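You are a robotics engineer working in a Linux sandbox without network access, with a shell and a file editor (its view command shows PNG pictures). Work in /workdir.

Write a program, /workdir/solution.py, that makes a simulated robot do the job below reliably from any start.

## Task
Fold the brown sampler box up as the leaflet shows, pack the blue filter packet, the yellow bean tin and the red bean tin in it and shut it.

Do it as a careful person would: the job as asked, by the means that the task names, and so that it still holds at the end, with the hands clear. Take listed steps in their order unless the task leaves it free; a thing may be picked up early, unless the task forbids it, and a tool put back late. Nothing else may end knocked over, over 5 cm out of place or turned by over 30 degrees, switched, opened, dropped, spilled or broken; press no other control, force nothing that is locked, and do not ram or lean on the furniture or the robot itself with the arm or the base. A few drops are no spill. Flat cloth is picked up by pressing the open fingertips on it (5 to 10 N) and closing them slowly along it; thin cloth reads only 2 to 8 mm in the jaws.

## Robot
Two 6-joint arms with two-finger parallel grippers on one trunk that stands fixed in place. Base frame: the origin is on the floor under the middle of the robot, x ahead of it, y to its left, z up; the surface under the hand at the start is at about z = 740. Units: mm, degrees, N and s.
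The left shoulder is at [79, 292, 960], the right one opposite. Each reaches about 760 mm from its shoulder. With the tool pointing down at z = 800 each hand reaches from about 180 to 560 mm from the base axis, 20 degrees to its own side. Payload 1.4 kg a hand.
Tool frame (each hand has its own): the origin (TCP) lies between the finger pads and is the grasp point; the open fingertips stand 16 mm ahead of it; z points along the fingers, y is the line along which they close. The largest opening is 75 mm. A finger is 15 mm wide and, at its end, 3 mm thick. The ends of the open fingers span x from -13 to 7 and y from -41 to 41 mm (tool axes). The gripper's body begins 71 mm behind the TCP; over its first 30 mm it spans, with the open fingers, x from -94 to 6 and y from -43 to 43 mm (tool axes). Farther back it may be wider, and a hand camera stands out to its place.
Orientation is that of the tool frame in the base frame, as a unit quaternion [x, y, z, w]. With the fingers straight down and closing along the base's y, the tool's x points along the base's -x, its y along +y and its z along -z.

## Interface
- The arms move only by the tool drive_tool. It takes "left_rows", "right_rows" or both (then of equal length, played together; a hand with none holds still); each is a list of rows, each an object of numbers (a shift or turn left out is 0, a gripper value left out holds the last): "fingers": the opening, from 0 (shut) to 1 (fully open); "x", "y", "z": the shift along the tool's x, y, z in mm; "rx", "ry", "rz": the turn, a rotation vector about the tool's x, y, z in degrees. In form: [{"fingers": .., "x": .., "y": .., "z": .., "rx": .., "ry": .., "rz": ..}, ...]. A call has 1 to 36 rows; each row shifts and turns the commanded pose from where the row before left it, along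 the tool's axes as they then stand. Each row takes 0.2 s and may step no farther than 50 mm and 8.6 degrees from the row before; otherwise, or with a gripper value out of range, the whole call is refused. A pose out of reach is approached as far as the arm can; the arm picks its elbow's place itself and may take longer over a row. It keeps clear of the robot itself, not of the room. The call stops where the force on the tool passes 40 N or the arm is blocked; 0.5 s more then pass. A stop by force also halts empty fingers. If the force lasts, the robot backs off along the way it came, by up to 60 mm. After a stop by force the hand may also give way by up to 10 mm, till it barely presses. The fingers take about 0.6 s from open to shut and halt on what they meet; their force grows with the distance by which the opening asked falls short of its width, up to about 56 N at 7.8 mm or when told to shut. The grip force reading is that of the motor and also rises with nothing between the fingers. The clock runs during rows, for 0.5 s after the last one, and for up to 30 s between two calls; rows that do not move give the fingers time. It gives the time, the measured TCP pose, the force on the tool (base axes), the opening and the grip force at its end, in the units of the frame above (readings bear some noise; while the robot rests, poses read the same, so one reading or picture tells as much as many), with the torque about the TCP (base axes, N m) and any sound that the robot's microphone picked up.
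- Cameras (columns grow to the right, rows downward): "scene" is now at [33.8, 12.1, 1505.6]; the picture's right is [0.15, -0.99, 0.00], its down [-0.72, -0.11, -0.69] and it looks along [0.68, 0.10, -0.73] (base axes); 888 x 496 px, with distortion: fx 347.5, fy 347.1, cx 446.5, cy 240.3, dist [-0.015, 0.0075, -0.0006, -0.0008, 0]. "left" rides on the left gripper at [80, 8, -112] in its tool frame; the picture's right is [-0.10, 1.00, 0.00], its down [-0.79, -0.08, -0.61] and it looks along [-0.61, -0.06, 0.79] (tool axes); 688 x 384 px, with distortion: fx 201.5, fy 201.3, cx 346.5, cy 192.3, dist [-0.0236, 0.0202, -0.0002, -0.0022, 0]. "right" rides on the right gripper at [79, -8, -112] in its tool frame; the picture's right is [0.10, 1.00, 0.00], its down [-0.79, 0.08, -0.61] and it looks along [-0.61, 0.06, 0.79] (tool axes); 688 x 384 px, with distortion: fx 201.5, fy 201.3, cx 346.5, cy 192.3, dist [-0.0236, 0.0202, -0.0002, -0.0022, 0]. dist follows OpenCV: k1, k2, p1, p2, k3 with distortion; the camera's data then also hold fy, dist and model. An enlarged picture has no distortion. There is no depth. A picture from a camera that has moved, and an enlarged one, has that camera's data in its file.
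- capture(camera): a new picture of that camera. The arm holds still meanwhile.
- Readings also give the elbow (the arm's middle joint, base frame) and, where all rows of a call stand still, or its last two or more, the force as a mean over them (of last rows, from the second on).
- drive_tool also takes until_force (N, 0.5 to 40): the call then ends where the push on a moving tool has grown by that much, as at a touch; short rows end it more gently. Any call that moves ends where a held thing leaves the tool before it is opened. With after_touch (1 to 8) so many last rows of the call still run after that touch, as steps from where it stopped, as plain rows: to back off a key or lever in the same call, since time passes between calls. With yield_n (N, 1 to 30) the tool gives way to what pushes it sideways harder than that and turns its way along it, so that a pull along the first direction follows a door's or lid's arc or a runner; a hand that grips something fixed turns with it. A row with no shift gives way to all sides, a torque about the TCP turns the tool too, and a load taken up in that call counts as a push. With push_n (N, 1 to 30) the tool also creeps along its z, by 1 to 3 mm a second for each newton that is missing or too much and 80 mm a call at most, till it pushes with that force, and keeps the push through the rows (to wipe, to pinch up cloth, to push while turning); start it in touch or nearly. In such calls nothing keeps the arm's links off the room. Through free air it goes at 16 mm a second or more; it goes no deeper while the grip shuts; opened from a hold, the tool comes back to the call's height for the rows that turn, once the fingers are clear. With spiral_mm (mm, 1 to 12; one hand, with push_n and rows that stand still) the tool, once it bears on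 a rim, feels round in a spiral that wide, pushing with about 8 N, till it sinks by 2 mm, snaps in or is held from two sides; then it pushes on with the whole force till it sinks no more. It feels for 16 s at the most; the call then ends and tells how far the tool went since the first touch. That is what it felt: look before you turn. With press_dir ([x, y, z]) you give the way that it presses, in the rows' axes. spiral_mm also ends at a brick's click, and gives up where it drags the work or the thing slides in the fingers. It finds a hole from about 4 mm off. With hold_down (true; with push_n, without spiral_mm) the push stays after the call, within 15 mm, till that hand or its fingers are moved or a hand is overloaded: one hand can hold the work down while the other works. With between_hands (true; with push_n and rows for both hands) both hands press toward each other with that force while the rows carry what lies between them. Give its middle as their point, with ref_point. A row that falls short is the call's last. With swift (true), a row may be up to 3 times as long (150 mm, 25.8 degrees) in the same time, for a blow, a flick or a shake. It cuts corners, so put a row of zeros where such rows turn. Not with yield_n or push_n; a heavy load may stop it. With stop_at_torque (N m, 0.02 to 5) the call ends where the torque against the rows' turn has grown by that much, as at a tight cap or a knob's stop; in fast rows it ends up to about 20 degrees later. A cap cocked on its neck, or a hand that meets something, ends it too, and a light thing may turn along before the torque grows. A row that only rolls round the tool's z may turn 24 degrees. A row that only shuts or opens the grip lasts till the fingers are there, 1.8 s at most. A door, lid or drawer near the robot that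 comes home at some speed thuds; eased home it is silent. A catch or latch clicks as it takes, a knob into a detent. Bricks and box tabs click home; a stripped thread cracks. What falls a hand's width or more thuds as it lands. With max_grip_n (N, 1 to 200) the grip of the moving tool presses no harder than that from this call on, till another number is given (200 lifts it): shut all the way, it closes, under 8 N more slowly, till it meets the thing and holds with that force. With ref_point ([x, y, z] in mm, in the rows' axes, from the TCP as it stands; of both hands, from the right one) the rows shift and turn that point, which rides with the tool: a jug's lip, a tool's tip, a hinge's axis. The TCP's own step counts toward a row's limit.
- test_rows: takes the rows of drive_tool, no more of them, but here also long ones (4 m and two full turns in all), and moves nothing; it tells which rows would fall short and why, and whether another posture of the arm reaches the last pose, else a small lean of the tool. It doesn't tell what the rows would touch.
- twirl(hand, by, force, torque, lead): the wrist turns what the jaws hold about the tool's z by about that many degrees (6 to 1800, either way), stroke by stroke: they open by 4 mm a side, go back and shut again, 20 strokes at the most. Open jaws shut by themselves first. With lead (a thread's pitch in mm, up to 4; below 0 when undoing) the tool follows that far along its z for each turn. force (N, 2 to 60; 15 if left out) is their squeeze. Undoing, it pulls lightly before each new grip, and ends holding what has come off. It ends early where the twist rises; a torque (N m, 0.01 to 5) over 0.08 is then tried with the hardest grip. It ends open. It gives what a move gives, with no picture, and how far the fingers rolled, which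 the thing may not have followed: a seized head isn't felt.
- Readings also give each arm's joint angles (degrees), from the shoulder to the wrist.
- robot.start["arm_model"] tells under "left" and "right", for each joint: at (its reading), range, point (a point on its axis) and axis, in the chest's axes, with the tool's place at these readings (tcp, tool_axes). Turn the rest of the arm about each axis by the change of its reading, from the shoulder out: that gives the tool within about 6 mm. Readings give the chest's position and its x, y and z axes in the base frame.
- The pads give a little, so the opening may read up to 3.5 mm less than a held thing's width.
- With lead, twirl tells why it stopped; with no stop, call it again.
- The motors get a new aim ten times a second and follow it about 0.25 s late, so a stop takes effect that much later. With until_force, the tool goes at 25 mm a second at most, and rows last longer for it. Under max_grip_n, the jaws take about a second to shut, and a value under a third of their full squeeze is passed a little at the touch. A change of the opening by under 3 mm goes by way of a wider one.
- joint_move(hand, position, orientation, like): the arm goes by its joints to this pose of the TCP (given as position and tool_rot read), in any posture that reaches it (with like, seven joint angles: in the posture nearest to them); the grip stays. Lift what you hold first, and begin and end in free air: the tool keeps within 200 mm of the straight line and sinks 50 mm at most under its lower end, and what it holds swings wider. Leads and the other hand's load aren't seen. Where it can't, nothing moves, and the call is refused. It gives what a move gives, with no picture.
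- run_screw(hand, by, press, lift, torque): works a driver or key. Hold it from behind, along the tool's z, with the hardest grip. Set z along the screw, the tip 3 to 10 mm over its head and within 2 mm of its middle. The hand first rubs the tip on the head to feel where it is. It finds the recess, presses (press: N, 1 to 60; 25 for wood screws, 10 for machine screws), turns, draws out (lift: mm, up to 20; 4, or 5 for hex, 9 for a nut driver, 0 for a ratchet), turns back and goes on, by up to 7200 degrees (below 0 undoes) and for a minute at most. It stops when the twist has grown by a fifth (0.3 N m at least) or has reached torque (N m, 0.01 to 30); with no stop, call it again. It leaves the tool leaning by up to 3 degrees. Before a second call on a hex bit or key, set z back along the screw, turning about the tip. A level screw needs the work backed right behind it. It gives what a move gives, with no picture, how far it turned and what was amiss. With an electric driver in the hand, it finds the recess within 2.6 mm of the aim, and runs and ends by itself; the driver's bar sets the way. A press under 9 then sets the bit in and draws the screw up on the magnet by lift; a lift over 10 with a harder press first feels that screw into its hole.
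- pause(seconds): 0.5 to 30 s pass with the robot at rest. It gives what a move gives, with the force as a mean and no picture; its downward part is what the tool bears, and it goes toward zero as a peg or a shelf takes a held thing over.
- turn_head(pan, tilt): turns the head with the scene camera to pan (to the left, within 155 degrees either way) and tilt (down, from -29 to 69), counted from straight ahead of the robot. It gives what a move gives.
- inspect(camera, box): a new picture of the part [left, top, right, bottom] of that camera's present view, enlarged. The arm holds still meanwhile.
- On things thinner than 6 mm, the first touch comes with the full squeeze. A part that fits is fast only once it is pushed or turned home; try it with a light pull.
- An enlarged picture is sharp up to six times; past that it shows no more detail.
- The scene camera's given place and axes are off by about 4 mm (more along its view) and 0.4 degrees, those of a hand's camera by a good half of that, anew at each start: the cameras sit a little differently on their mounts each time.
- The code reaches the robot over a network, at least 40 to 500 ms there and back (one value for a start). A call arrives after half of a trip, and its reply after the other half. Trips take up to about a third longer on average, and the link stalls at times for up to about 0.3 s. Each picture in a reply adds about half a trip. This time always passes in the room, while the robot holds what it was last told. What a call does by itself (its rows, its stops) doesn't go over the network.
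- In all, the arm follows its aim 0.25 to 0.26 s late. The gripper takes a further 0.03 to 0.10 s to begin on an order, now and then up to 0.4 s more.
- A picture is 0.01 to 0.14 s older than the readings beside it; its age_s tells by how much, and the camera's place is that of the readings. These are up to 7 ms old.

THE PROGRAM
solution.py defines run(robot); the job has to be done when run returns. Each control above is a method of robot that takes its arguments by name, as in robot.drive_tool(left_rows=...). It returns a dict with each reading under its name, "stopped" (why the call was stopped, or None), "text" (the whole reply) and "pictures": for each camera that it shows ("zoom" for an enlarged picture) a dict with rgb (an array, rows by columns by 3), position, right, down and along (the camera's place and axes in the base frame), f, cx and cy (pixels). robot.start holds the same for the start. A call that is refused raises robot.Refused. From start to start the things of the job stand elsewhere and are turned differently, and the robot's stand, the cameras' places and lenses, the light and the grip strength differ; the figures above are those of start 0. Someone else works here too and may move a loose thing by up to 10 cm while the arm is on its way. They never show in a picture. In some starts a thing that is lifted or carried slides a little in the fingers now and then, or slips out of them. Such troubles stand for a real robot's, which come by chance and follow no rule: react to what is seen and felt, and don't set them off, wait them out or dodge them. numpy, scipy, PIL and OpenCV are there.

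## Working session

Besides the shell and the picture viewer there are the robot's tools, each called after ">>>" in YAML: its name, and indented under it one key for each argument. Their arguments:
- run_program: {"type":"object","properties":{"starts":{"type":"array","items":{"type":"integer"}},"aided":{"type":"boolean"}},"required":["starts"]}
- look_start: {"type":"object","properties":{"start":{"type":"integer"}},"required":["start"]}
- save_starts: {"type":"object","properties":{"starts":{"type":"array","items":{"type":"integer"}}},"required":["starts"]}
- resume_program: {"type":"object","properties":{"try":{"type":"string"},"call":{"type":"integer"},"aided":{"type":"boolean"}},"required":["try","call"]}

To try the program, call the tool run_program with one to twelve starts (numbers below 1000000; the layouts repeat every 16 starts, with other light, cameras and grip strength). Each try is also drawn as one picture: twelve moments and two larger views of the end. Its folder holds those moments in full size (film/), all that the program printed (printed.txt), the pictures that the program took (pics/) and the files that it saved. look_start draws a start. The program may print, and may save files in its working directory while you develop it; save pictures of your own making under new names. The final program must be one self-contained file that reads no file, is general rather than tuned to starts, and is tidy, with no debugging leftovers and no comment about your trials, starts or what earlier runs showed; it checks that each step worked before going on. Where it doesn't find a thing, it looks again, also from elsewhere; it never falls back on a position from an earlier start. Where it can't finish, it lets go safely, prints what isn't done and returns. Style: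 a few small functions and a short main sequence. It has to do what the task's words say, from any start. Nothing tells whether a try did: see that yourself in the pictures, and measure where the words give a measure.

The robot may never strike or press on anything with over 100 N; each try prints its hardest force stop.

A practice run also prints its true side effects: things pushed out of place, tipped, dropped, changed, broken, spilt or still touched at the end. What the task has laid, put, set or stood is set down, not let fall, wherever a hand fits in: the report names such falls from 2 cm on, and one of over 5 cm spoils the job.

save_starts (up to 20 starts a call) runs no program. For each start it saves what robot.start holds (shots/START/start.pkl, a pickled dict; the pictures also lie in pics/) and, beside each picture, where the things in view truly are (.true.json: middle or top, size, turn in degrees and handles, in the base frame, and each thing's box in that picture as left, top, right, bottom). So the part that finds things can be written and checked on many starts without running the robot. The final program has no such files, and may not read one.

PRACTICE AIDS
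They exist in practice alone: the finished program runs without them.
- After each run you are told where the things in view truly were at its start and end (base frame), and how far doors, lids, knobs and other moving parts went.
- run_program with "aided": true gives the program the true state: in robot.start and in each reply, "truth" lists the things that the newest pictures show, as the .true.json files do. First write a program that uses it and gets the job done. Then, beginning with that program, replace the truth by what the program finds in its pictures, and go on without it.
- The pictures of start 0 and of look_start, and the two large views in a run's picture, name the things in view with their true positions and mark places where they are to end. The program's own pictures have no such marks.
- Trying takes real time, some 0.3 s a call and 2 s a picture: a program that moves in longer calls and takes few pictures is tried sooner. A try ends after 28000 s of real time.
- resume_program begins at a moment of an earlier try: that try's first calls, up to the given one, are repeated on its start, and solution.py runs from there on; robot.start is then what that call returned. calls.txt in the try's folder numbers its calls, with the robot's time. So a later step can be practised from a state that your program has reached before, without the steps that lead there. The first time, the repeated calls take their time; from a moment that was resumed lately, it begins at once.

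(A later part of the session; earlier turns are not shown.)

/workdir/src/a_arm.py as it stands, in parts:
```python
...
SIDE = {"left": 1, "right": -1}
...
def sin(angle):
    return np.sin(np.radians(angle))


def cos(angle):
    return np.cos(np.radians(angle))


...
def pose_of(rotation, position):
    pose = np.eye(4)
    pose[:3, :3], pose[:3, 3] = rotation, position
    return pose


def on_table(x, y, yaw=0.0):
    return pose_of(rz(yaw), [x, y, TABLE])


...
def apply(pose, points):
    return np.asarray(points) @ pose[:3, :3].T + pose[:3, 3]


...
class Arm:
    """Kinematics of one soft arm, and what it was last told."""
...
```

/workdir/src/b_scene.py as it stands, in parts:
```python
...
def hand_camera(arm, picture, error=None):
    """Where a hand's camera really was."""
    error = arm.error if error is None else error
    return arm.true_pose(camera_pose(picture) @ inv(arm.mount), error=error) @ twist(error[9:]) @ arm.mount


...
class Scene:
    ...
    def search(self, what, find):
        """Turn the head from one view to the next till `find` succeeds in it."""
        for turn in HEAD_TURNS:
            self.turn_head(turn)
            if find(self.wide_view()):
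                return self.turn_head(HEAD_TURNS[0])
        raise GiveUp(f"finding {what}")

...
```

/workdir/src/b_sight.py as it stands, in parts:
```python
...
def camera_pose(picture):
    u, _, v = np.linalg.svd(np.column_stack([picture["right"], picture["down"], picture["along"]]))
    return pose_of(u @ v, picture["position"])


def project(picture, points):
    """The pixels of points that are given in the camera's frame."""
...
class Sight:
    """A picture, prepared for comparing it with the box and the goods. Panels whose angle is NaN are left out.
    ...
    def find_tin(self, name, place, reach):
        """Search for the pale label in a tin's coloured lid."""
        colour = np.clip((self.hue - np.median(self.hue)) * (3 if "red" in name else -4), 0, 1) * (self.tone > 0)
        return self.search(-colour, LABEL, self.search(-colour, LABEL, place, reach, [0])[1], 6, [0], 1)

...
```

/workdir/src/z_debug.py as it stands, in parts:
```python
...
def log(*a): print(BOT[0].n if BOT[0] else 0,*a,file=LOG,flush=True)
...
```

```bash
cd /workdir; sed -n 380,710p src/c_steps.py; cat src/z_debug.py
```

```text
def front_stands(scene):
    return scene.angles["front wall"] > 84 and scene.bend("inner wall") > 168


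def move_over(bot, scene):
    """Slide the tray to the left, so that the left hand can reach the lid."""
    bot.park("right")
    hold_front(bot, scene)
    bot.go(left=raised(bot.goal("left"), 2))
    slide(bot, scene, "left", scene.second_home)
    bot.go(left=[raised(bot.goal("left"), -2), 35, 35, raised(bot.goal("left"), 75)])
    bot.arms["left"].holding = None
    scene.look()


# ---------------------------------------------------------------- back wall and lid

SLANT = (0, -sin(50), -cos(50))  # the way of the left fingers at the lid's flap


def lid_frame(back, lid):
    """A frame on the crease between back wall and lid: -y along the lid, z off its inner face."""
    return pose_of(rx(-back), [0, -91.5, CARD / 2]) @ pose_of(rx(-lid), [0, -53.1, 0])


def lift_lid(bot, scene):
    """Lift the lid off the table by its near wing, so that a finger can get behind it."""
    def pose(back, lid):
        return scene.box @ lid_frame(back, lid) @ tool([-82, -110, 20], DOWN, [0, -1, 0], -45)

    back, lid = scene.angles["back wall"], scene.angles["lid"]
    bot.park("right")
    hold(bot, scene, "left", (0, 45, 3), 25)
    hover(bot, scene, "right", pose(back, lid), 100)
    scene.expect({"lid": 0})
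    bot.go(right=[aim(raised(pose(back, lid), 45), width=30), pose(back, lid), 0], grip=FULL_GRIP)
    if bot.width("right") < 1.2:
        raise Trouble("the wing is not in the fingers")
    bot.go(right=[pose(*angles) for angles in np.linspace((back, lid), (50, 6), 8)[1:]])
    bot.call("pause", seconds=5)
    bot.go(right=[pose(*angles) for angles in np.linspace((50, 6), (26, 1), 4)[1:]])
    clear = pose(26, 1) @ twist([0, 0, -50, 0, 0, 0])
    bot.go(right=[24, 24, clear, raised(clear, 40)])
    scene.look()


def behind_lid(scene, back, lid, gap=0, press=0):
    """The shut fingers of the right hand at the lid's outer face, or at its upper edge while it leans back."""
    frame = lid_frame(back, lid)
    if back + lid < 90:
        point = apply(frame, [0, -172, 0]) + [0, -4.4 - gap, -30]
    else:
        point = apply(frame, [0, -142, -4.4 * sin(back + lid) - 1.4 * cos(back + lid) ** 2 - gap])
    return aim(scene.box @ tool(point, [0, sin(16), -cos(16)], [-1, 0, 0]), scene.box[:3, :3] @ frame[:3, 2] * press)


def push_lid(bot, scene, to):
    """Get behind the lid, push the back wall upright and bend the lid over by `to`; gives the angles on the way."""
    start = np.array([scene.angles["back wall"], scene.angles["lid"]])
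    hover(bot, scene, "right", behind_lid(scene, *start, 25).pose, 235 * sin(min(start.sum(), 90)) + 25)
    scene.expect({"lid": start[1]})
    middle = np.array([90, max(15, start[1])])
    angles = [*np.linspace(start, middle, 8), *np.linspace(middle, (90, to), int(abs(to - middle[1]) / 7) + 1)[1:]]
    bot.go(right=[behind_lid(scene, *start, 25)._replace(width=0)], grip=FULL_GRIP)
    bot.go(right=[behind_lid(scene, *pair, 0, 1.2) for pair in angles], step=20)
    if bot.miss("right") > 14:
        raise Trouble("the lid does not follow")
    return angles


def raise_back(bot, scene):
    """Stand the back wall up, with the lid on it, long enough to crease it."""
    hold(bot, scene, "left", (0, 45, 3), 25)
    angles = push_lid(bot, scene, 15)
    bot.call("pause", seconds=15)
    bot.go(right=[behind_lid(scene, *pair) for pair in angles[::-1] if pair[0] > 50]
           + [behind_lid(scene, 45, 3, 20), raised(behind_lid(scene, 45, 3, 20).pose, 70)], step=20)
    scene.look()


def on_flap(scene, lid, flap, force=0):
    """The shut fingers of the left hand on the outer face of the lid's flap."""
    frame = lid_frame(90, lid) @ pose_of(rx(-flap), [0, -171.9, 0])
    return aim(scene.box @ tool(apply(frame, [0, -25, 0]), SLANT, [-1, 0, 0]), scene.box[:3, :3] @ frame[:3, 2] * force)


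def tuck_lid(bot, scene):
    """Bend the lid over with one hand while the other leads its flap inside the front wall."""
    flap = scene.angles["lid flap"]
    bot.park("right")
    press_on(bot, scene, "left", scene.box @ tool([0, 82, 56], SLANT, [-1, 0, 0]), 8)
    push_lid(bot, scene, 60)
    bot.arms["left"].holding = None
    bot.go(left=[bot.goal("left"), shifted(bot.goal("left"), [0, 30, 20]), shifted(on_flap(scene, 62, flap).pose, [0, 25, 0])])
    for stations in (((62, flap), (64, flap + 8), (66, 98), (68, 106), (70, 113)), [(lid, 115) for lid in range(72, 81, 2)]):
        bot.go(right=[behind_lid(scene, 90, lid + 3, 0, 2) for lid, _ in stations],
               left=[on_flap(scene, lid, bend, 2) for lid, bend in stations])
    bot.go(left=shifted(bot.goal("left"), -90 * bot.goal("left")[:3, 2]), step=15)
    bot.go(right=behind_lid(scene, 90, 87, 0, 3), step=6)
    if bot.miss("right") > 13:
        raise Trouble("the lid does not go in")
    press_lid(bot, scene, 93, 5)


def press_lid(bot, scene, angle, press):
    """Press the tucked lid level with the walls, and give its creases time to set."""
    scene.expect({"lid": 90})
    bot.go(right=behind_lid(scene, 90, angle, 0, press), step=6)
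    bot.call("pause", seconds=15)
    bot.go(right=[behind_lid(scene, 90, 90, gap) for gap in (0, 15, 40, 80)], step=8)
    bot.call("pause", seconds=3)
    scene.look()


def shut_lid(bot, scene):
    if lid_bend(scene) < 168:
        return tuck_lid(bot, scene)
    hover(bot, scene, "right", behind_lid(scene, 90, 80, 25).pose, 130)
    bot.go(right=behind_lid(scene, 90, 80, 25)._replace(width=0), grip=FULL_GRIP)
    press_lid(bot, scene, 91, 10)


def lid_bend(scene):
    return scene.angles["back wall"] + scene.angles["lid"]


def lid_shut(scene):
    return scene.angles["back wall"] > 82 and lid_bend(scene) > 177


# ---------------------------------------------------------------- the goods

# Where each is to lie in the box, and the way in which the fingers close on it there.
PLACES = {"blue filter packet": (-33, 30, 90), "yellow bean tin": (43, 28, 90), "red bean tin": (0, -40, 0)}


def grip_on(lean, tilt=0, offset=0):
    """The tool's pose on a good, in a frame under the good whose x is the way in which the fingers close."""
    height = 5 + max(0, -lean - 45) + abs(tilt) / 4
    return tool([0, offset, height], [sin(tilt), 0, -cos(tilt)], [0, 1, 0], lean)


PLAIN_GRIP = grip_on(-22)  # the wedge-shaped fingers stand evenly about their tips


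def all_grips(name):
    """Ways to take a good that lies very near or very far, the plainest first."""
    choices = product((-22, -32, -40, -46, -50, -5, 10, 25), (0, -4, 4, -8, 8), (0, 4 if "tin" in name else 18))
    return [grip_on(*choice) for choice in sorted(choices, key=lambda c: abs(c[0] + 22) + 3 * abs(c[1]) + c[2])]


def room_at(bot, scene, name, pose):
    """The room that the left arm has in this pose, and that its fingers and camera have among the other goods."""
    parts = apply(pose, [[0, 42, 16], [0, -42, 16], CAMERA])
    gaps = [(norm(parts - [*other[:2], TABLE + 10], axis=1) - [40, 40, 65]).min()
            for key, other in scene.goods.items() if key != name]
    return min(bot.arms["left"].room(pose), *gaps)


def best_grasp(bot, scene, name, grips):
    """The good's frame and the first of the grips that there is room for, or None."""
    x, y, yaw = scene.goods[name]
    places = [on_table(x, y, yaw + turn) for turn in range(0, 360, 15 if "tin" in name else 180)]
    for grip in grips:
        place = max(places, key=lambda place: room_at(bot, scene, name, place @ grip))
        if room_at(bot, scene, name, place @ grip) > 3:
            return place, grip
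    return None


def draw_nearer(bot, scene, name):
    """Hook the shut fingers behind the near end of a good that lies badly for a grasp, and pull it round."""
    arm, (x, y, yaw) = bot.arms["left"], scene.goods[name]
    heading = np.degrees(np.arctan2(y - arm.base[1], x - arm.base[0]))
    yaw = heading + (50 if "tin" in name else (yaw - heading + 90) % 180 - 90)
    end = 0 if "tin" in name else 18 * np.sign(yaw - heading)
    points = apply(on_table(x, y, yaw), [[across, end, 7] for across in (52, 20, -15)])

    def poses(facing):
        return [arm.within_reach(tool(point, DOWN, rz(heading) @ [0, facing, 0], -22)) for point in points]

    way = poses(best_facing(arm, poses))
    bot.travel("left", way[0], 70)
    bot.go(left=[aim(raised(way[0], 30), width=0), *way, raised(way[-1], 60)], step=12, grip=FULL_GRIP)
    bot.park("left")
    scene.find_goods()


def pick(bot, scene, name, grips):
    """Lift a good with the left hand, watching it on the way down; gives the grip that it took."""
    bot.let_go("left")
    for _ in range(4):
        place, grip = best_grasp(bot, scene, name, grips) or (None, None)
        if place is None:
            raise Trouble(f"the {name} is out of reach")
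        bot.travel("left", place @ grip, 75)
        for height in (70, 30):
            bot.go(left=aim(raised(place @ grip, height), width=75), step=15, grip=FULL_GRIP)
            scene.look_at_good(name)
            x, y, yaw = scene.goods[name]
            if norm(place[:2, 3] - [x, y]) > 15:
                break
            place = on_table(x, y, yaw_of(place) + ("tin" not in name) * ((yaw - yaw_of(place) + 90) % 180 - 90))
        else:
            pose = raised(place @ grip, CARD * scene.in_box(place[:, 3]))
            bot.go(left=[raised(pose, 25), pose], step=7)
            bot.go(left=0, grip=20)
            bot.go(left=raised(pose, 30), step=15)
            check_held(bot, name)
            return grip
    raise Trouble(f"the {name} does not stay put")


def check_held(bot, name):
    if not 44 < bot.width("left") < 60:
        raise Trouble(f"the {name} is not in the fingers")


def put(bot, scene, name, place, grip):
    """Carry the held good to the place, no higher than needed, set it down and let go."""
    pose, start = place @ grip, bot.goal("left")
    height = 68 if scene.in_box(pose[:, 3]) or scene.in_box(start[:, 3]) else 30
    bot.go(left=[raised(start, max(0, pose[2, 3] + height - start[2, 3])), raised(pose, height)], step=25)
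    check_held(bot, name)
    bot.go(left=[raised(pose, 12), raised(pose, 1)], step=10)
    opening = bot.width("left") + 11
    bot.go(left=[opening, opening, raised(pose, 80)], step=20, grip=FULL_GRIP)
    scene.goods[name] = np.r_[place[:2, 3], yaw_of(place)]
    scene.look_at_good(name)


def is_aside(bot, scene, name):
    return scene.goods[name][1] > scene.row - 20 and best_grasp(bot, scene, name, [PLAIN_GRIP]) is not None


def set_aside(bot, scene, name):
    """Move a good out of the way of the folding, to a free place on the left that is in easy reach."""
    if best_grasp(bot, scene, name, all_grips(name)) is None:
        return draw_nearer(bot, scene, name)
    grip = pick(bot, scene, name, all_grips(name))
    others = np.array([good[:2] for key, good in scene.goods.items() if key != name])
    now = yaw_of(bot.goal("left") @ inv(grip))
    places = [on_table(x, scene.row, now + turn) for x in range(int(max(scene.near + 48, 320)), 600, 10)
              if norm(others - [x, scene.row], axis=1).min() > 88 for turn in sorted(range(-150, 151, 15), key=abs)]
    place = max(places, key=lambda place: min(8, room_at(bot, scene, name, place @ grip),
                                              room_at(bot, scene, name, place @ PLAIN_GRIP)))
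    put(bot, scene, name, place, grip)


def is_packed(scene, name):
    x, y, _ = apply(inv(scene.box), [*scene.goods[name][:2], TABLE])
    return np.hypot(x - PLACES[name][0], y - PLACES[name][1]) < 12


def pack(bot, scene, name):
    bot.park("right")
    if best_grasp(bot, scene, name, [PLAIN_GRIP]) is None:
        return set_aside(bot, scene, name)
    pick(bot, scene, name, [PLAIN_GRIP])
    x, y, closing = PLACES[name]
    if not scene.in_box(scene.goods[name]):
        bot.go(left=scene.box @ pose_of(rz(closing), [x, 180, 30]) @ PLAIN_GRIP, step=25)
    put(bot, scene, name, scene.box @ pose_of(rz(closing), [x, y, CARD]), PLAIN_GRIP)


# ---------------------------------------------------------------- the job

def repeat(bot, scene, what, done, action, tries=4):
    """Do an action until the pictures show that it has worked."""
    for _ in range(tries):
        if done():
            return
        try:
            action()
        except Trouble:
            bot.back_off()
            scene.look_again()
    if not done():
        raise GiveUp(what)


def job(bot, scene):
    def step(what, done, action, *arguments, tries=4):
        repeat(bot, scene, what, done, lambda: action(bot, scene, *arguments), tries)

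    def bend(name, least, action, *arguments):
        aims = iter(least - 1.5 * np.arange(7))
        step(f"folding the {name}", lambda: scene.bend(name) > next(aims), action, name, *arguments, tries=6)

    for name in sorted(GOODS, key=lambda name: norm(scene.goods[name][:2] - bot.arms["left"].base[:2])):
        step(f"setting the {name} aside", lambda: is_aside(bot, scene, name), set_aside, name, tries=6)
    step("placing the blank", lambda: stands_at(scene, scene.home), bring_home)
    bend("near wall", 87, fold_wall, (45, 55, 3), 157, 17)
    bend("far wall", 87, fold_wall, (-40, 55, 3), 154, 16)
    loosen(bot, scene, "inner wall", FLAPS["inner wall"], 19)
    bend("far front ear", 82, turn_ear)
    bend("near front ear", 82, turn_ear)
    step("locking the front wall", lambda: front_stands(scene), lock_front)
    bend("near back ear", 85, turn_ear)
    bend("far back ear", 85, turn_ear)
    step("moving the tray", lambda: stands_at(scene, scene.second_home), move_over)
    bend("near wing", 87, fold_flap, 1, (45, -162, 3), 172, 1.5)
    bend("far wing", 87, fold_flap, -1, (-50, -162, 3), 170, 1.5)
    bend("lid flap", 73, fold_flap, -1, (0, -165, 3), 161, 0)
    step("lifting the lid", lambda: lid_bend(scene) > 10, lift_lid)
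    step("raising the back wall", lambda: lid_bend(scene) > 32, raise_back, tries=3)
    for name in GOODS:
        step(f"packing the {name}", lambda: is_packed(scene, name), pack, name, tries=6)
    bot.park("left")
    scene.find_goods()
    for name in GOODS:
        step(f"packing the {name}", lambda: scene.in_box(scene.goods[name]), pack, name)
    step("shutting the lid", lambda: lid_shut(scene), shut_lid)


def run(robot):
    bot = Bot(robot)
    try:
        scene = Scene(bot)
        job(bot, scene)
    except (GiveUp, Trouble) as failure:
        print("Not done:", failure)
        bot.back_off()
    else:
        bot.park("right")
        bot.park("left")
import pickle, sys, time
np.set_printoptions(precision=1, suppress=True, linewidth=200)
NAMES={"right side":"near wall","left side":"far wall","right front ear":"near front ear","left front ear":"far front ear","right back ear":"near back ear","left back ear":"far back ear","right lid wing":"near wing","left lid wing":"far wing"}
HINGES=list(NAMES.values())+["front wall","wall top","inner wall","back wall","lid","lid flap"]
SHORT=dict(zip(HINGES,"nw fw nfe ffe nbe fbe nwi fwi F T I B L flap".split()))
MOCK=False
LOG=open("log.txt","w");T0=time.time();BOT=[None];REC=[]
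def log(*a): print(BOT[0].n if BOT[0] else 0,*a,file=LOG,flush=True)
def listed(truth): return {NAMES.get(t["name"][18:],t["name"][18:]):t["now"] for t in truth if "now" in t}
PlainBot=Bot
class Bot(PlainBot):
    def __init__(s,robot): s.n=0;BOT[0]=s;s.scene=None;s.truth=[];super().__init__(robot)
    def call(s,control,**kw):
        try: r=super().call(control,**kw)
        except Trouble as e: log("  REFUSED",str(e)[:150]);raise
        s.n+=1
        odd=[l[:230] for l in r["text"].split("\n") if l.startswith(("heard","stopped","left hand","right hand"))] if control in("drive_tool","joint_move","pause") else []
        if odd: log("  TEXT",odd)
        if control in("capture","inspect") and not MOCK:
            s.truth=r.get("truth") or [];c=s.scene;cam=kw["camera"];pic=r["pictures"]["zoom" if control=="inspect" else cam];f=sys._getframe(1);who=[]
            while f and len(who)<6: who.append(f.f_code.co_name);f=f.f_back
            REC.append(dict(n=s.n,cam=cam,zoom=control=="inspect",who=who,pic={k:v for k,v in pic.items() if k!="rgb"},truth=s.truth,box=c.box,angles=dict(c.angles),touched=list(c.touched),goods=dict(c.goods),lens=c.lens,tones=dict(c.card_tones),
                arms={h:dict(error=a.error.copy(),mount=a.mount) for h,a in s.arms.items()}));pickle.dump(REC,open("rec.pkl","wb"))
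        return r
    def go(s,*a,**kw):
        f=sys._getframe(1);f=f.f_back if f.f_code.co_name in("land","lift","travel") else f
        try: super().go(*a,**kw)
        finally:
            for h in SIDE:
                if h in kw:
                    Bi=inv(s.scene.box) if s.scene.box is not None else np.eye(4);T=s.pose(h);G=s.goal(h);r=s.reading
                    log("   .%s:%d"%(f.f_code.co_name,f.f_lineno-f.f_code.co_firstlineno),h[0],"tip",apply(Bi@T,TIP),"e",Bi[:3,:3]@(apply(T,TIP)-apply(G,TIP)),"%.1f"%apart(T,G)[1],"F",(Bi[:3,:3]@r[h+"_ft_force"]).round().astype(int),"w",r[h+"_grip_width"],"g",r[h+"_grip_force"])
            if not MOCK and s.robot.start.get("truth") and f.f_code.co_name in("start_top","raise_front_again","close_front","tuck_lid") and "left" in kw:
                A=listed(s.call("capture",camera="left")["truth"])
                log("    PEEK"," ".join("%s=%.0f"%(SHORT[k],A[k]) for k in(("back wall","lid","lid flap","near wing","far wing") if "lid" in f.f_code.co_name else("near wall","far wall","front wall","wall top","inner wall")) if k in A))
PlainScene=Scene
class Scene(PlainScene):
    def __init__(s,bot): bot.scene=s;s.off=np.zeros(3);s.first=True;super().__init__(bot)
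    def box_error(s):
        t=[t for t in s.bot.truth if t["name"]=="brown sampler box"]
        return np.r_[s.box[:2,3]-t[0]["centre"][:2],(yaw_of(s.box)-t[0]["yaw"])%360-180]-s.off if t else np.zeros(3)
    def learn_arm(s,hand):
        if s.first: s.first=False;s.off=s.box_error();log("LAYOUT","-","-",s.box[:2,3],"%.0f"%yaw_of(s.box),"off",s.off,"near far row",s.near,s.far,s.row,"home",s.home[0,3])
        super().learn_arm(hand);log("CAL",hand,s.bot.arms[hand].error,"%.2f"%s.card_tones[hand])
    def read_box(s,*a):
        old=s.box;names=list(unknown(s.touched));ok=super().read_box(*a);T=listed(s.bot.truth)
        log("  SEE"," ".join("%s=%.0f"%(SHORT[k],v) for k,v in s.angles.items() if abs(v)>1),"| q %.2f"%Q[0],"true"," ".join("%s %.0f"%(SHORT[k],T[k]) for k in names if k in T),"| %s %.0f moved %s err %s"%(s.box[:2,3],yaw_of(s.box),untwist(inv(old)@s.box)[[0,1,5]],s.box_error()));return ok
    def locate(s):
        d=super().locate();log("  LOC q %.2f moved %.1f err"%(Q[0],d),s.box_error());return d
    def find_good(s,sight,name,place,reach):
        ok=super().find_good(sight,name,place,reach);t=[t for t in s.bot.truth if t["name"]==name and "centre" in t]
        log("  GOOD",name[:3],ok,reach,s.goods.get(name),"err",*([s.goods[name][:2]-t[0]["centre"][:2]-s.off[:2],"%.0f"%(((s.goods[name][2]-t[0]["yaw"]+90)%180-90)*("blue" in name)),"z %.0f"%t[0]["centre"][2]] if t and ok else []));return ok
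Q=[0];plain_track=track
def track(*a): r=plain_track(*a);Q[0]=r[0];return r
def repeat(bot, scene, what, done, action, tries=4):
    for i in range(tries):
        if done(): return
        log("STEP",what,i,"t %.0f real %.0f cpu %.0f"%(bot.reading["t"],time.time()-T0,time.process_time()))
        try: action()
        except Trouble as e:
            log("TROUBLE",str(e)[:150]);bot.back_off();scene.look_again()
    if not done(): log("GIVEUP",what);raise GiveUp(what)
```

```bash
cd /workdir; for s in 33 38 43 32; do echo "=== $s"; grep -E "LAYOUT|CAL" runs/054_start$s/log.txt; grep -n -E "STEP|GOOD red|TROUBLE|\.pick" runs/054_start$s/log.txt | awk '/red bean tin aside/{f=1} f' | head -22 | cut -c1-170; done
```

```text
=== 33
5 LAYOUT - - [ 491.4 -133.2] -25 off [-2.6 -2.2  0.3] near far row 301 682 275 home 413.0
31 CAL left [  0.2  -1.8   0.9   1.1   2.1  -0.6   3.4  -7.3 -10.    1.5   0.   -0.6  -0.1  -0.2   0. ] 0.79
57 CAL right [ 0.8 -0.2 -0.  -0.9  2.8 -0.8 -3.3  0.5  0.5 -2.3 -0.4 -1.9  0.1  0.  -0. ] 0.63
61:82 STEP setting the red bean tin aside 0 t 129 real 283 cpu 33
62:84    .pick:9 l tip [ 66.3 366.3  71.7] e [-2.1 -1.1 -3.3] 0.7 F [-4 -1  0] w 74.9 g 0.1
63:85   GOOD red True 90 [702. 176.   0.] err [-7.4  4.2] -0 z 750
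64:86    .pick:9 l tip [ 57.6 367.8  31.4] e [-4.5 -1.1 -3.6] 0.6 F [-3 -2 -1] w 74.9 g 0.1
65:87   GOOD red True 90 [699. 177.   0.] err [-10.4   5.2] -0 z 750
66:88    .pick:17 l tip [ 57.2 368.1   4. ] e [-1.8 -0.4 -1. ] 0.5 F [-6 -2  0] w 74.9 g 0.0
67:89    .pick:18 l tip [ 57.2 368.4   1.4] e [-1.8 -0.2 -3.6] 0.5 F [-1  0 -1] w 0.3 g 0.1
68:90    .pick:19 l tip [ 58.9 367.3  30.8] e [-0.2 -1.2 -4.2] 0.1 F [-2 -1 -2] w 0.3 g 0.0
69:90 TROUBLE the red bean tin is not in the fingers
75:96   GOOD red True 330 [727. 169.   0.] err [-1.4  0.2] -0 z 750
76:96 STEP setting the red bean tin aside 1 t 146 real 313 cpu 34
77:98    .pick:9 l tip [ 88.  373.8  76.1] e [0.2 0.9 0.1] 0.4 F [-3 -1  0] w 75.0 g 0.1
78:99   GOOD red True 90 [721. 174.   0.] err [-7.4  5.2] -0 z 750
79:100    .pick:9 l tip [ 78.9 374.2  31.4] e [-1.4 -0.8 -4.6] 1.0 F [-4 -2 -1] w 75.0 g 0.1
80:101   GOOD red True 90 [718. 175.   0.] err [-10.4   6.2] -0 z 750
81:102    .pick:17 l tip [ 75.3 374.9   4.2] e [-1.9  0.3 -1.8] 0.8 F [-8 -2  1] w 75.0 g 0.0
83:104    .pick:18 l tip [ 78.2 374.5   6. ] e [ 1.  -0.1  0. ] 0.3 F [ 7  3 -2] w 0.1 g 21.6
84:105    .pick:19 l tip [ 76.9 373.1  32.2] e [-0.3 -1.5 -3.8] 0.2 F [ 0  0 -2] w 0.1 g 22.0
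85:105 TROUBLE the red bean tin is not in the fingers
91:111   GOOD red True 330 [748. 165.   0.] err [-2.4  0.2] -0 z 750
92:111 STEP setting the red bean tin aside 2 t 164 real 343 cpu 36
93:113    .pick:9 l tip [108.3 377.4  79.1] e [-0.4 -0.6 -0.9] 0.8 F [-8 -3  1] w 75.1 g 0.1
=== 38
5 LAYOUT - - [ 423.1 -133.9] -3 off [-5.9 -5.9 -0.4] near far row 199 556 275 home 385.0
31 CAL left [-0.5 -0.3  0.9 -2.2 -0.9  1.1 -8.7 -5.   0.6 -0.   0.6 -2.1  0.3 -0.2 -0. ] 0.62
57 CAL right [-0.8 -0.6  0.7 -1.3 -0.9  1.1 -7.8 -4.9 -0.6 -0.4  1.6 -3.1 -0.2 -0.1  0. ] 0.61
49:70 STEP setting the red bean tin aside 0 t 120 real 242 cpu 33
50:72    .pick:9 l tip [215.1 219.7  74.8] e [-1.3 -1.2 -0.2] 0.3 F [-8  1  0] w 74.6 g 0.0
51:73   GOOD red True 90 [642.  79.   0.] err [-9.1  5.9] -0 z 750
52:74    .pick:9 l tip [205.7 226.   34.6] e [-0.4  0.6 -0.4] 0.4 F [-2 -1  0] w 74.6 g 0.0
53:75   GOOD red True 90 [637.  83.   0.] err [-14.1   9.9] -0 z 750
54:76    .pick:17 l tip [198.7 228.9   4.8] e [-2.2 -0.1 -0.2] 0.5 F [-6  2  2] w 74.6 g 0.1
55:77    .pick:18 l tip [201.3 229.3   6. ] e [0.4 0.2 1. ] 0.2 F [-4  1  1] w 0.0 g 0.1
56:78    .pick:19 l tip [200.8 228.6  32.5] e [-0.1 -0.4 -2.5] 0.3 F [-1  1 -2] w 0.0 g 1.1
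57:78 TROUBLE the red bean tin is not in the fingers
63:84   GOOD red True 330 [666.  66.   0.] err [ 0.9 -0.1] -0 z 750
64:84 STEP setting the red bean tin aside 1 t 137 real 276 cpu 35
65:86    .pick:9 l tip [229.9 213.8  74.7] e [-0.8 -0.  -0.3] 0.8 F [-1  1 -1] w 74.7 g 0.1
66:87   GOOD red True 90 [657.  73.   0.] err [-8.1  6.9] -0 z 750
67:88    .pick:9 l tip [220.4 219.4  33.5] e [-1.  -0.9 -1.5] 0.2 F [ 7 -2  0] w 74.7 g 0.0
68:89   GOOD red True 90 [652.  75.   0.] err [-13.1   8.9] -0 z 750
69:90    .pick:17 l tip [214.  222.3   4.9] e [-2.3  0.3 -0.1] 0.4 F [-7  1  2] w 74.7 g 0.1
70:91    .pick:18 l tip [217.2 221.6   6.8] e [ 1.  -0.5  1.8] 0.4 F [0 0 1] w 0.0 g 4.2
71:92    .pick:19 l tip [215.9 222.3  32. ] e [-0.4  0.3 -3. ] 0.3 F [-1  0 -2] w 0.0 g 4.4
72:92 TROUBLE the red bean tin is not in the fingers
78:98   GOOD red True 330 [682.  61.   0.] err [1.9 0.9] -0 z 750
79:98 STEP setting the red bean tin aside 2 t 155 real 306 cpu 36
80:100    .pick:9 l tip [246.9 209.4  76. ] e [-0.2 -0.5 -0. ] 0.2 F [ 1 -1  1] w 74.7 g 0.1
=== 43
5 LAYOUT - - [507.3  12.6] -12 off [-0.7 -4.4  0. ] near far row 304 679 275 home 416.0
31 CAL left [-0.4 -1.1  0.6 -1.8 -1.2 -1.7 -3.6 -3.4 -3.   4.6 -1.2 -6.6  0.  -0.3  0. ] 0.59
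57 CAL right [ -0.3  -0.7  -0.1  -2.5  -0.8  -0.4 -11.   -4.4  -2.2  -0.9  -1.5  -2.   -0.2  -0.3   0. ] 0.66
37:58 STEP setting the red bean tin aside 0 t 100 real 228 cpu 30
38:60    .pick:9 l tip [122.4 299.6  73.8] e [-0.6 -1.  -1.2] 0.2 F [7 1 0] w 74.8 g 0.0
39:61   GOOD red True 90 [684. 281.   0.] err [-6.3 -1.6] -0 z 750
40:62    .pick:9 l tip [117.1 296.8  37.1] e [-0.  -2.5  2.1] 0.4 F [0 0 1] w 74.8 g 0.0
41:63   GOOD red True 90 [679. 278.   0.] err [-11.3  -4.6] -0 z 750
42:64    .pick:17 l tip [112.1 292.9   3.9] e [-0.8 -2.5 -1.1] 0.4 F [-8 -2  2] w 74.8 g 0.0
44:66    .pick:18 l tip [113.2 295.5   6. ] e [0.4 0.2 1. ] 0.2 F [1 0 1] w 25.2 g 0.1
45:67    .pick:19 l tip [112.5 295.5  32.3] e [-0.3  0.1 -2.7] 0.2 F [-4 -1  0] w 0.2 g 29.2
46:67 TROUBLE the red bean tin is not in the fingers
52:73   GOOD red True 330 [710. 285.   0.] err [ 0.7 -0.6] -0 z 750
53:73 STEP setting the red bean tin aside 1 t 117 real 258 cpu 32
54:75    .pick:9 l tip [140.7 308.5  72.2] e [-1.1 -0.1 -2.8] 0.2 F [ 5  1 -1] w 74.5 g 0.0
55:76   GOOD red True 90 [702. 288.   0.] err [-7.3  2.4] -0 z 750
56:77    .pick:9 l tip [131.6 309.   32.7] e [-1.8 -0.9 -2.3] 0.5 F [-8 -1  0] w 74.5 g 0.0
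57:78   GOOD red True 90 [697. 287.   0.] err [-12.3   1.4] -0 z 750
58:79    .pick:17 l tip [127.8 309.6   7.6] e [-0.9  1.7  2.6] 0.2 F [0 0 1] w 74.5 g 0.1
60:81    .pick:18 l tip [129.1 308.2   5.9] e [0.5 0.3 0.9] 0.2 F [4 1 0] w 13.5 g 0.1
61:82    .pick:19 l tip [129.  308.7  32.2] e [ 0.3  0.8 -2.8] 0.1 F [ 4  1 -2] w 0.1 g 24.6
62:82 TROUBLE the red bean tin is not in the fingers
68:88   GOOD red True 330 [736. 287.   0.] err [ 1.7 -0.6] -0 z 750
69:88 STEP setting the red bean tin aside 2 t 135 real 289 cpu 33
70:90    .pick:9 l tip [167.3 315.7  77. ] e [ 0.5 -0.3  1. ] 0.2 F [-2  0  1] w 74.5 g 0.0
=== 32
5 LAYOUT - - [499.9 -96.1] -20 off [ 1.9 -2.1  0.3] near far row 304 679 275 home 416.0
31 CAL left [ 0.4 -1.2  0.2 -0.2  1.7  2.1  2.1 -2.2 -5.1 -0.6 -0.6  1.9  0.1 -0.1 -0. ] 0.47
57 CAL right [ 0.3 -0.7 -0.2  0.8  0.5  4.3  5.4 -4.6 -4.5 -0.3  0.3 -0.9 -0.1 -0.   0. ] 0.56
61:82 STEP setting the red bean tin aside 0 t 167 real 298 cpu 35
62:84    .pick:9 l tip [132.8 229.7  77. ] e [ 0.4 -0.3  1. ] 0.3 F [-6  1  0] w 75.1 g 0.1
63:85   GOOD red True 90 [698.  77.   0.] err [-4.9  2.1] -0 z 750
64:86    .pick:9 l tip [124.8 230.5  34.3] e [-3.5  0.8 -1.7] 0.7 F [4 1 0] w 75.1 g 0.1
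65:87   GOOD red True 90 [697.  79.   0.] err [-5.9  4.1] -0 z 750
66:88    .pick:17 l tip [126.2 230.3   8.5] e [-0.5 -0.9  2.5] 0.4 F [ 2 -1  1] w 75.1 g 0.0
67:89    .pick:18 l tip [126.  231.    6.1] e [-0.7 -0.2  0.1] 0.5 F [-6  0  0] w 52.0 g 16.1
68:90    .pick:19 l tip [124.4 231.5  30.1] e [-2.3  0.3 -5.9] 0.5 F [-6  0  0] w 52.0 g 15.9
71:92 TROUBLE the red bean tin is not in the fingers
77:98   GOOD red True 330 [644. 138.   0.] err [-1.9  0.1] -0 z 750
78:98 STEP setting the red bean tin aside 1 t 191 real 338 cpu 37
79:100    .pick:9 l tip [ 56.5 268.5  73.4] e [-0.4 -0.4 -1.6] 0.2 F [ 5  1 -1] w 74.6 g 0.2
80:101   GOOD red True 90 [644. 140.   0.] err [-1.9  2.1] -0 z 750
81:102    .pick:9 l tip [ 55.7 271.5  37. ] e [-0.6  0.8  2. ] 0.2 F [-1 -1  1] w 74.6 g 0.1
82:103   GOOD red True 90 [642. 141.   0.] err [-3.9  3.1] -0 z 750
83:104    .pick:17 l tip [ 53.6 270.9   8. ] e [-0.5 -0.1  3. ] 0.1 F [0 0 1] w 74.6 g 0.1
84:105    .pick:18 l tip [ 54.9 271.2   7.6] e [0.8 0.2 2.6] 0.3 F [-3  0  1] w 53.3 g 16.9
85:106    .pick:19 l tip [ 52.8 271.   32.2] e [-1.3  0.  -2.8] 0.3 F [ 1  1 -3] w 53.3 g 16.5
89:110   GOOD red True 90 [533. 276.   0.] err [-1.9  1.1] -0 z 750
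90:110 STEP placing the blank 0 t 213 real 370 cpu 38
91:110 STEP lifting the near wall 0 t 213 real 370 cpu 38
104:125 STEP lifting the near wall 1 t 242 real 414 cpu 39
```

```bash
cd /workdir; cat tmp/data.py | head -40; ls runs/054_start33/ runs/054_start33/pics | head -30; cat summ.py
```

```text
import pickle,glob,re,json,numpy as np,os
NAMES={"right side":"near wall","left side":"far wall","right front ear":"near front ear","left front ear":"far front ear","right back ear":"near back ear","left back ear":"far back ear","right lid wing":"near wing","left lid wing":"far wing"}
HINGES=list(NAMES.values())+["front wall","wall top","inner wall","back wall","lid","lid flap"]
SHORT=dict(zip(HINGES,"nw fw nfe ffe nbe fbe nwi fwi F T I B L flap".split()))
def listed(r): return {NAMES.get(t["name"][18:],t["name"][18:]):t["now"] for t in r["truth"] if "now" in t}
def load(d):
    rec=pickle.load(open(d+"/rec.pkl","rb"))
    files=[f for f in sorted(glob.glob(d+"/pics/*.png"),key=lambda f:int(os.path.basename(f).split("_")[0])) if not os.path.basename(f).startswith("000_")]
    k=0;A=dict.fromkeys(HINGES,0.)
    for i,r in enumerate(rec):
        want="zoom" if r["zoom"] else r["cam"]
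        while k<len(files):
            f=files[k];k+=1
            if f.endswith(want+".png"):
                j=json.load(open(f[:-4]+".json"))
                if np.allclose(j["position"],r["pic"]["position"],atol=.3) and abs(j["cx"]-r["pic"]["cx"])<.2: r["file"]=f;break
        r["what"]=r["tag"] if isinstance(r["tag"],str) else r["tag"][0];r["names"]=() if isinstance(r["tag"],str) else r["tag"][1]
        L=listed(r);r["sure"]=set(L)
        if r["what"] not in("hover",) and not r["what"].endswith("?"):
            nxt=[q for q in rec[i+1:i+3]]
            for q in nxt:
                t=q["tag"] if isinstance(q["tag"],str) else q["tag"][0]
                if t not in("hover","goods","look_again","all"): break
                for n,v in listed(q).items():
                    if n not in L: L[n]=v;r["sure"].add(n)
        A.update(L);r["true"]=dict(A)
        if r["what"]=="press_lid" and i==len(rec)-1: r["true"].update({"back wall":87,"lid":93.5,"lid flap":90});r["sure"]|={"back wall","lid"}
        t=[t for t in r["truth"] if t["name"]=="brown sampler box"]
        if t and (abs(r["box"][:2,3]-t[0]["centre"][:2]).max()>1.1 or abs((np.degrees(np.arctan2(r["box"][1,0],r["box"][0,0]))-t[0]["yaw"])%360-180)>.6):
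            nb=rec[min(i+1,len(rec)-1)]["box"]
            if abs(nb[:2,3]-t[0]["centre"][:2]).max()<1.1: r["box"]=nb
            else:
                a=np.radians(t[0]["yaw"]+180);r["box"]=np.array([[np.cos(a),-np.sin(a),0,t[0]["centre"][0]],[np.sin(a),np.cos(a),0,t[0]["centre"][1]],[0,0,1,740],[0,0,0,1]])
    return rec
runs/054_start33/:
calls.txt
film
film.png
log.txt
pics
printed.txt
rec.pkl
solution.py

runs/054_start33/pics:
000_left.json
000_left.png
000_right.json
000_right.png
000_scene.json
000_scene.png
003_scene.json
003_scene.png
004_zoom.json
004_zoom.png
005_scene.json
005_scene.png
007_left.json
007_left.png
010_left.json
010_left.png
012_left.json
012_left.png
015_left.json
import sys,re,glob
KEY={"near wall":"nw","far wall":"fw","inner wall":"I","far front ear":"ffe","near front ear":"nfe","near back ear":"nbe","far back ear":"fbe","near wing":"nwi","far wing":"fwi","lid flap":"flap"}
for d in sorted(glob.glob("runs/%s_start*"%sys.argv[1]),key=lambda d:int(d.split("start")[1])):
    if len(sys.argv)>2 and d.split("start")[1] not in sys.argv[2:]: continue
    out=[];cur=None;A={}
    def close():
        if cur:
            w=cur[0];k=[v for n,v in KEY.items() if w.endswith(n)];g=lambda k:A.get(k,0)
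            if w.startswith("lifting") and k: t="^%s%d"%(k[0],g(k[0])+(g("T") if k[0]=="I" else 0))
            elif k: t="%s=%d"%(k[0],g(k[0]))
            elif "front" in w: t="F%d/%d/%d"%(g("F"),g("T"),g("I"))
            elif "lid" in w or "back" in w: t="%s:B%d/L%d/f%d"%(w[:4],g("B"),g("L"),g("flap"))
            else: t=w[:4]+("-"+w.split()[2][0] if w[:4] in("sett","pack") else "")
            if not(w.startswith("folding") and cur[2]): out.append(t+cur[1])
    for l in open(d+"/log.txt"):
        if "LAYOUT" in l: out.append("h"+l.split()[-1][:3])
        if " SEE " in l: A={k:int(v) for k,v in re.findall(r"(\w+)=(-?\d+)",l.split("|")[0])}
        m=re.search(r"STEP (.*) (\d+) t (\d+)",l)
        if m:
            if cur and m[1].startswith("lifting") and m[2]=="0" and cur[0].startswith("folding") and cur[0][8:]==m[1][8:]: cur[2]=True;fold=cur[0]
            close();cur=[m[1],"",False]
        if ".clamp:" in l and cur and cur[0].startswith("lifting"): close();cur=[cur[0].replace("lifting","folding"),"",False]
        if "TROUBLE" in l and cur: cur[1]+="!(%s)"%re.sub(r"stopped in row \d+ |the ","",l.split("TROUBLE ")[1])[:26].strip()
        if "GIVEUP" in l and cur: cur[1]+=" GIVEUP"
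    close();print(d.split("_")[1]," ".join(out))
```

```bash
cd /workdir; cat > tmp/d2.py <<'EOF'
import pickle,glob,re,json,numpy as np,os,sys,cv2
NAMES={"right side":"near wall","left side":"far wall","right front ear":"near front ear","left front ear":"far front ear","right back ear":"near back ear","left back ear":"far back ear","right lid wing":"near wing","left lid wing":"far wing"}
HINGES=list(NAMES.values())+["front wall","wall top","inner wall","back wall","lid","lid flap"]
SHORT=dict(zip(HINGES,"nw fw nfe ffe nbe fbe nwi fwi F T I B L flap".split()))
def listed(r): return {NAMES.get(t["name"][18:],t["name"][18:]):t["now"] for t in r["truth"] if "now" in t}
def lib():
    ns={}
    exec("\n".join(open("/workdir/src/%s.py"%n).read() for n in "a_arm b_model b_sight b_scene c_steps".split()),ns)
    import types;return types.SimpleNamespace(**ns),ns
def load(d):
    rec=pickle.load(open(d+"/rec.pkl","rb"))
    files=[f for f in sorted(glob.glob(d+"/pics/*.png"),key=lambda f:int(os.path.basename(f).split("_")[0])) if not os.path.basename(f).startswith("000_")]
    k=0
    for r in rec:
        want="zoom" if r["zoom"] else r["cam"]
        for kk in range(k,len(files)):
            f=files[kk]
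            if f.endswith(want+".png"):
                j=json.load(open(f[:-4]+".json"))
                if np.allclose(j["position"],r["pic"]["position"],atol=.3) and abs(j["cx"]-r["pic"]["cx"])<.2: r["file"]=f;k=kk+1;break
    m=re.search(r"off \[(.*?)\]",open(d+"/log.txt").read());off=np.array(m[1].split(),float)
    for r in rec: r["off"]=off
    return rec
def pic(r): return dict(r["pic"],rgb=cv2.imread(r["file"])[...,::-1].copy())
def sight(L,r):
    p=pic(r)
    if r["cam"]=="scene": return L.Sight(p,L.camera_pose(p)@r["lens"],r["tones"]["scene"])
    a=L.Arm.__new__(L.Arm);a.side=L.SIDE[r["cam"]];a.base=np.array([60,300.*a.side,960]);a.error=r["arms"][r["cam"]]["error"];a.mount=r["arms"][r["cam"]]["mount"]
    return L.Sight(p,L.hand_camera(a,p),r["tones"][r["cam"]])
EOF
cat > tmp/ev_tin.py <<'EOF'
import sys;sys.path.insert(0,"tmp")
from d2 import *
from multiprocessing import Pool
L,ns=lib()
np.set_printoptions(precision=1,suppress=True,linewidth=200)
def one(d):
    out=[]
    for r in load(d):
        if "look_at_good" in r["who"] and "pick" in r["who"] and "file" in r:
            s=sight(L,r)
            ts=[t for t in r["truth"] if "tin" in t["name"] and "centre" in t]
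            if not ts: continue
            hand=(np.linalg.inv(s.from_base)@np.linalg.inv(r["arms"]["left"]["mount"]))[:3,3]
            t=min(ts,key=lambda t:np.linalg.norm(np.array(t["centre"][:2])-hand[:2]));c=np.array(t["centre"][:2])+r["off"][:2]
            if np.linalg.norm(c-hand[:2])>45: continue
            colour=np.clip((s.hue-np.median(s.hue))*(3 if "red" in t["name"] else -4),0,1)*(s.tone>0)
            m0,p0=s.find_tin(t["name"],L.on_table(*c),90)
            res=[]
            for dz in np.arange(-7,7.1,1):
                q=p0[:3,3]+[0,0,20];ray=q-s.eye;q2=s.eye+ray*(q[2]+dz-s.eye[2])/ray[2]-[0,0,20]
                res.append((*s.search(-colour,L.LABEL,L.pose_of(np.eye(3),q2),4,[0],1),dz))
            b=max(res,key=lambda x:x[0]);ray=p0[:3,3]+[0,0,20]-s.eye
            out.append("%s %d %s dep %.0f e0 %s e1 %s dz %+.0f m %.2f %.2f"%(d[-2:],r["n"],t["name"][:3],np.degrees(np.arctan2(-ray[2],np.hypot(*ray[:2]))),p0[:2,3]-c,b[1][:2,3]-c,b[2],m0,b[0]))
    return out
if __name__=="__main__":
    for o in Pool(6).map(one,sorted(glob.glob("runs/054_start*"))):
        for l in o[:9]: print(l)
EOF
nproc; python3 tmp/ev_tin.py | awk 'NR%2==0' | head -60
```

```text
2
32 63 yel dep 41 e0 [0. 4.] e1 [ 0.7 -2.8] dz -7 m 0.51 0.59
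32 87 red dep 18 e0 [-6.  4.] e1 [5.7 0.2] dz -5 m 0.38 0.40
32 103 red dep 32 e0 [-4.  3.] e1 [4.6 0.4] dz -7 m 0.47 0.52
33 63 yel dep 41 e0 [0. 7.] e1 [-0.4 -0.9] dz -7 m 0.52 0.68
33 87 red dep 22 e0 [-10.   5.] e1 [2.  1.5] dz -6 m 0.37 0.42
33 101 red dep 17 e0 [-11.   6.] e1 [4.4 1.2] dz -6 m 0.35 0.39
33 116 red dep 17 e0 [-18.   7.] e1 [1.2 2.4] dz -7 m 0.29 0.39
34 61 yel dep 50 e0 [1. 2.] e1 [ 0.7 -3.8] dz -7 m 0.63 0.67
34 73 red dep 50 e0 [-2.  2.] e1 [-0.9 -2.8] dz -7 m 0.52 0.57
35 61 red dep 52 e0 [-3.  5.] e1 [-0.3  0.2] dz -7 m 0.53 0.60
35 73 yel dep 51 e0 [-3.  3.] e1 [ 0.9 -1.2] dz -7 m 0.57 0.62
35 684 yel dep 51 e0 [-5.  3.] e1 [-0.2  0.1] dz -7 m 0.58 0.66
35 697 red dep 52 e0 [-1.  7.] e1 [-1.1  1.6] dz -7 m 0.50 0.58
36 61 yel dep 50 e0 [-2.  2.] e1 [3.6 0.1] dz -7 m 0.54 0.63
36 85 red dep 49 e0 [-2.  3.] e1 [3.7 1.1] dz -7 m 0.58 0.65
37 61 yel dep 51 e0 [0. 3.] e1 [-0.4 -1.9] dz -6 m 0.64 0.69
37 85 red dep 52 e0 [-3. -1.] e1 [ 2.2 -2. ] dz -7 m 0.57 0.65
37 574 yel dep 50 e0 [0. 4.] e1 [ 1.  -1.8] dz -7 m 0.64 0.69
37 587 red dep 50 e0 [-3.  2.] e1 [ 1.8 -1.3] dz -7 m 0.56 0.62
38 61 yel dep 50 e0 [0. 0.] e1 [-0.2 -3.3] dz -4 m 0.66 0.69
38 73 red dep 38 e0 [-9.  6.] e1 [-2.7  1.1] dz -7 m 0.35 0.56
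38 87 red dep 37 e0 [-8.  7.] e1 [-1.2  2. ] dz -7 m 0.37 0.56
38 101 red dep 34 e0 [-12.   4.] e1 [-3.1  1.6] dz -7 m 0.33 0.54
38 115 red dep 32 e0 [-12.   3.] e1 [-2.3  0.3] dz -7 m 0.36 0.53
40 63 red dep 42 e0 [-1.  5.] e1 [1. 1.] dz -4 m 0.53 0.58
40 75 yel dep 41 e0 [-3.  3.] e1 [3.5 0.4] dz -7 m 0.49 0.58
40 609 yel dep 41 e0 [-2.  0.] e1 [4.2 2.5] dz -7 m 0.53 0.58
40 622 red dep 42 e0 [1. 5.] e1 [ 1.3 -0.6] dz -6 m 0.53 0.56
41 75 red dep 42 e0 [2. 4.] e1 [ 1.3 -1.6] dz -5 m 0.53 0.58
41 87 yel dep 41 e0 [-1. -4.] e1 [ 4.7 -2.8] dz -6 m 0.53 0.61
41 610 yel dep 42 e0 [ 0. -3.] e1 [ 5.1 -0.1] dz -6 m 0.55 0.60
41 623 red dep 41 e0 [ 0. -1.] e1 [ 2.  -5.1] dz -4 m 0.56 0.60
42 63 yel dep 41 e0 [2. 2.] e1 [ 1.5 -2.6] dz -4 m 0.64 0.67
42 87 red dep 41 e0 [-1.  1.] e1 [ 2.9 -2.3] dz -5 m 0.53 0.57
42 710 yel dep 41 e0 [1. 2.] e1 [ 0.6 -3.9] dz -6 m 0.63 0.68
42 723 red dep 40 e0 [-2. -1.] e1 [ 1.9 -4.2] dz -5 m 0.52 0.54
43 63 red dep 24 e0 [-12.  -4.] e1 [ 1.1 -1.7] dz -7 m 0.39 0.49
43 78 red dep 24 e0 [-13.   2.] e1 [0.8 1.3] dz -7 m 0.36 0.48
43 93 red dep 18 e0 [-15.   2.] e1 [3.3 1.1] dz -7 m 0.33 0.42
43 107 red dep 15 e0 [-19.   3.] e1 [2.9 1.8] dz -7 m 0.30 0.40
47 61 yel dep 52 e0 [-3.  4.] e1 [-0.6 -1. ] dz -7 m 0.60 0.65
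47 73 red dep 51 e0 [-2.  3.] e1 [-0.2 -0.6] dz -5 m 0.52 0.55
```

```bash
cd /workdir; cat > tmp/v_tin.py <<'EOF'
import sys;sys.path.insert(0,"tmp")
from d2 import *
L,ns=lib()
ims=[]
for d,n in (("33",85),("33",87),("38",75),("35",61),("43",63),("40",75)):
    r=[r for r in load("runs/054_start"+d) if r["n"]==n][0];s=sight(L,r)
    hand=(np.linalg.inv(s.from_base)@np.linalg.inv(r["arms"]["left"]["mount"]))[:3,3]
    t=min([t for t in r["truth"] if "tin" in t["name"] and "centre" in t],key=lambda t:np.linalg.norm(np.array(t["centre"][:2])-hand[:2]));c=np.array(t["centre"][:2])+r["off"][:2]
    print(t)
    px=L.project(s.picture,L.apply(s.from_base,[*c,752])).astype(int)
    im=cv2.resize(s.picture["rgb"][px[1]-45:px[1]+45,px[0]-60:px[0]+60,::-1],None,fx=4,fy=4,interpolation=cv2.INTER_CUBIC)
    for rad,z,col in ((20.5,20,(255,0,0)),(27,20,(0,255,0)),(27,0,(0,255,255))):
        p=L.project(s.picture,L.apply(s.from_base,[[c[0]+rad*np.cos(a),c[1]+rad*np.sin(a),740+z] for a in np.linspace(0,6.28,30)]))
        for q in (p-[px[0]-60,px[1]-45]+.5)*4: cv2.circle(im,tuple(q.astype(int)),1,col,-1)
    ims.append(im)
cv2.imwrite("tmp/a.png",np.vstack([np.hstack(ims[:3]),np.hstack(ims[3:])]))
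EOF
python3 tmp/v_tin.py | head -1
```

```text
{'name': 'red bean tin', 'centre': [712.0, 174.0, 750.0], 'size': [54.0, 54.0, 20.0], 'yaw': -141.0, 'tilt': 0, 'foot_top_z': [740.0, 760.0]}
```

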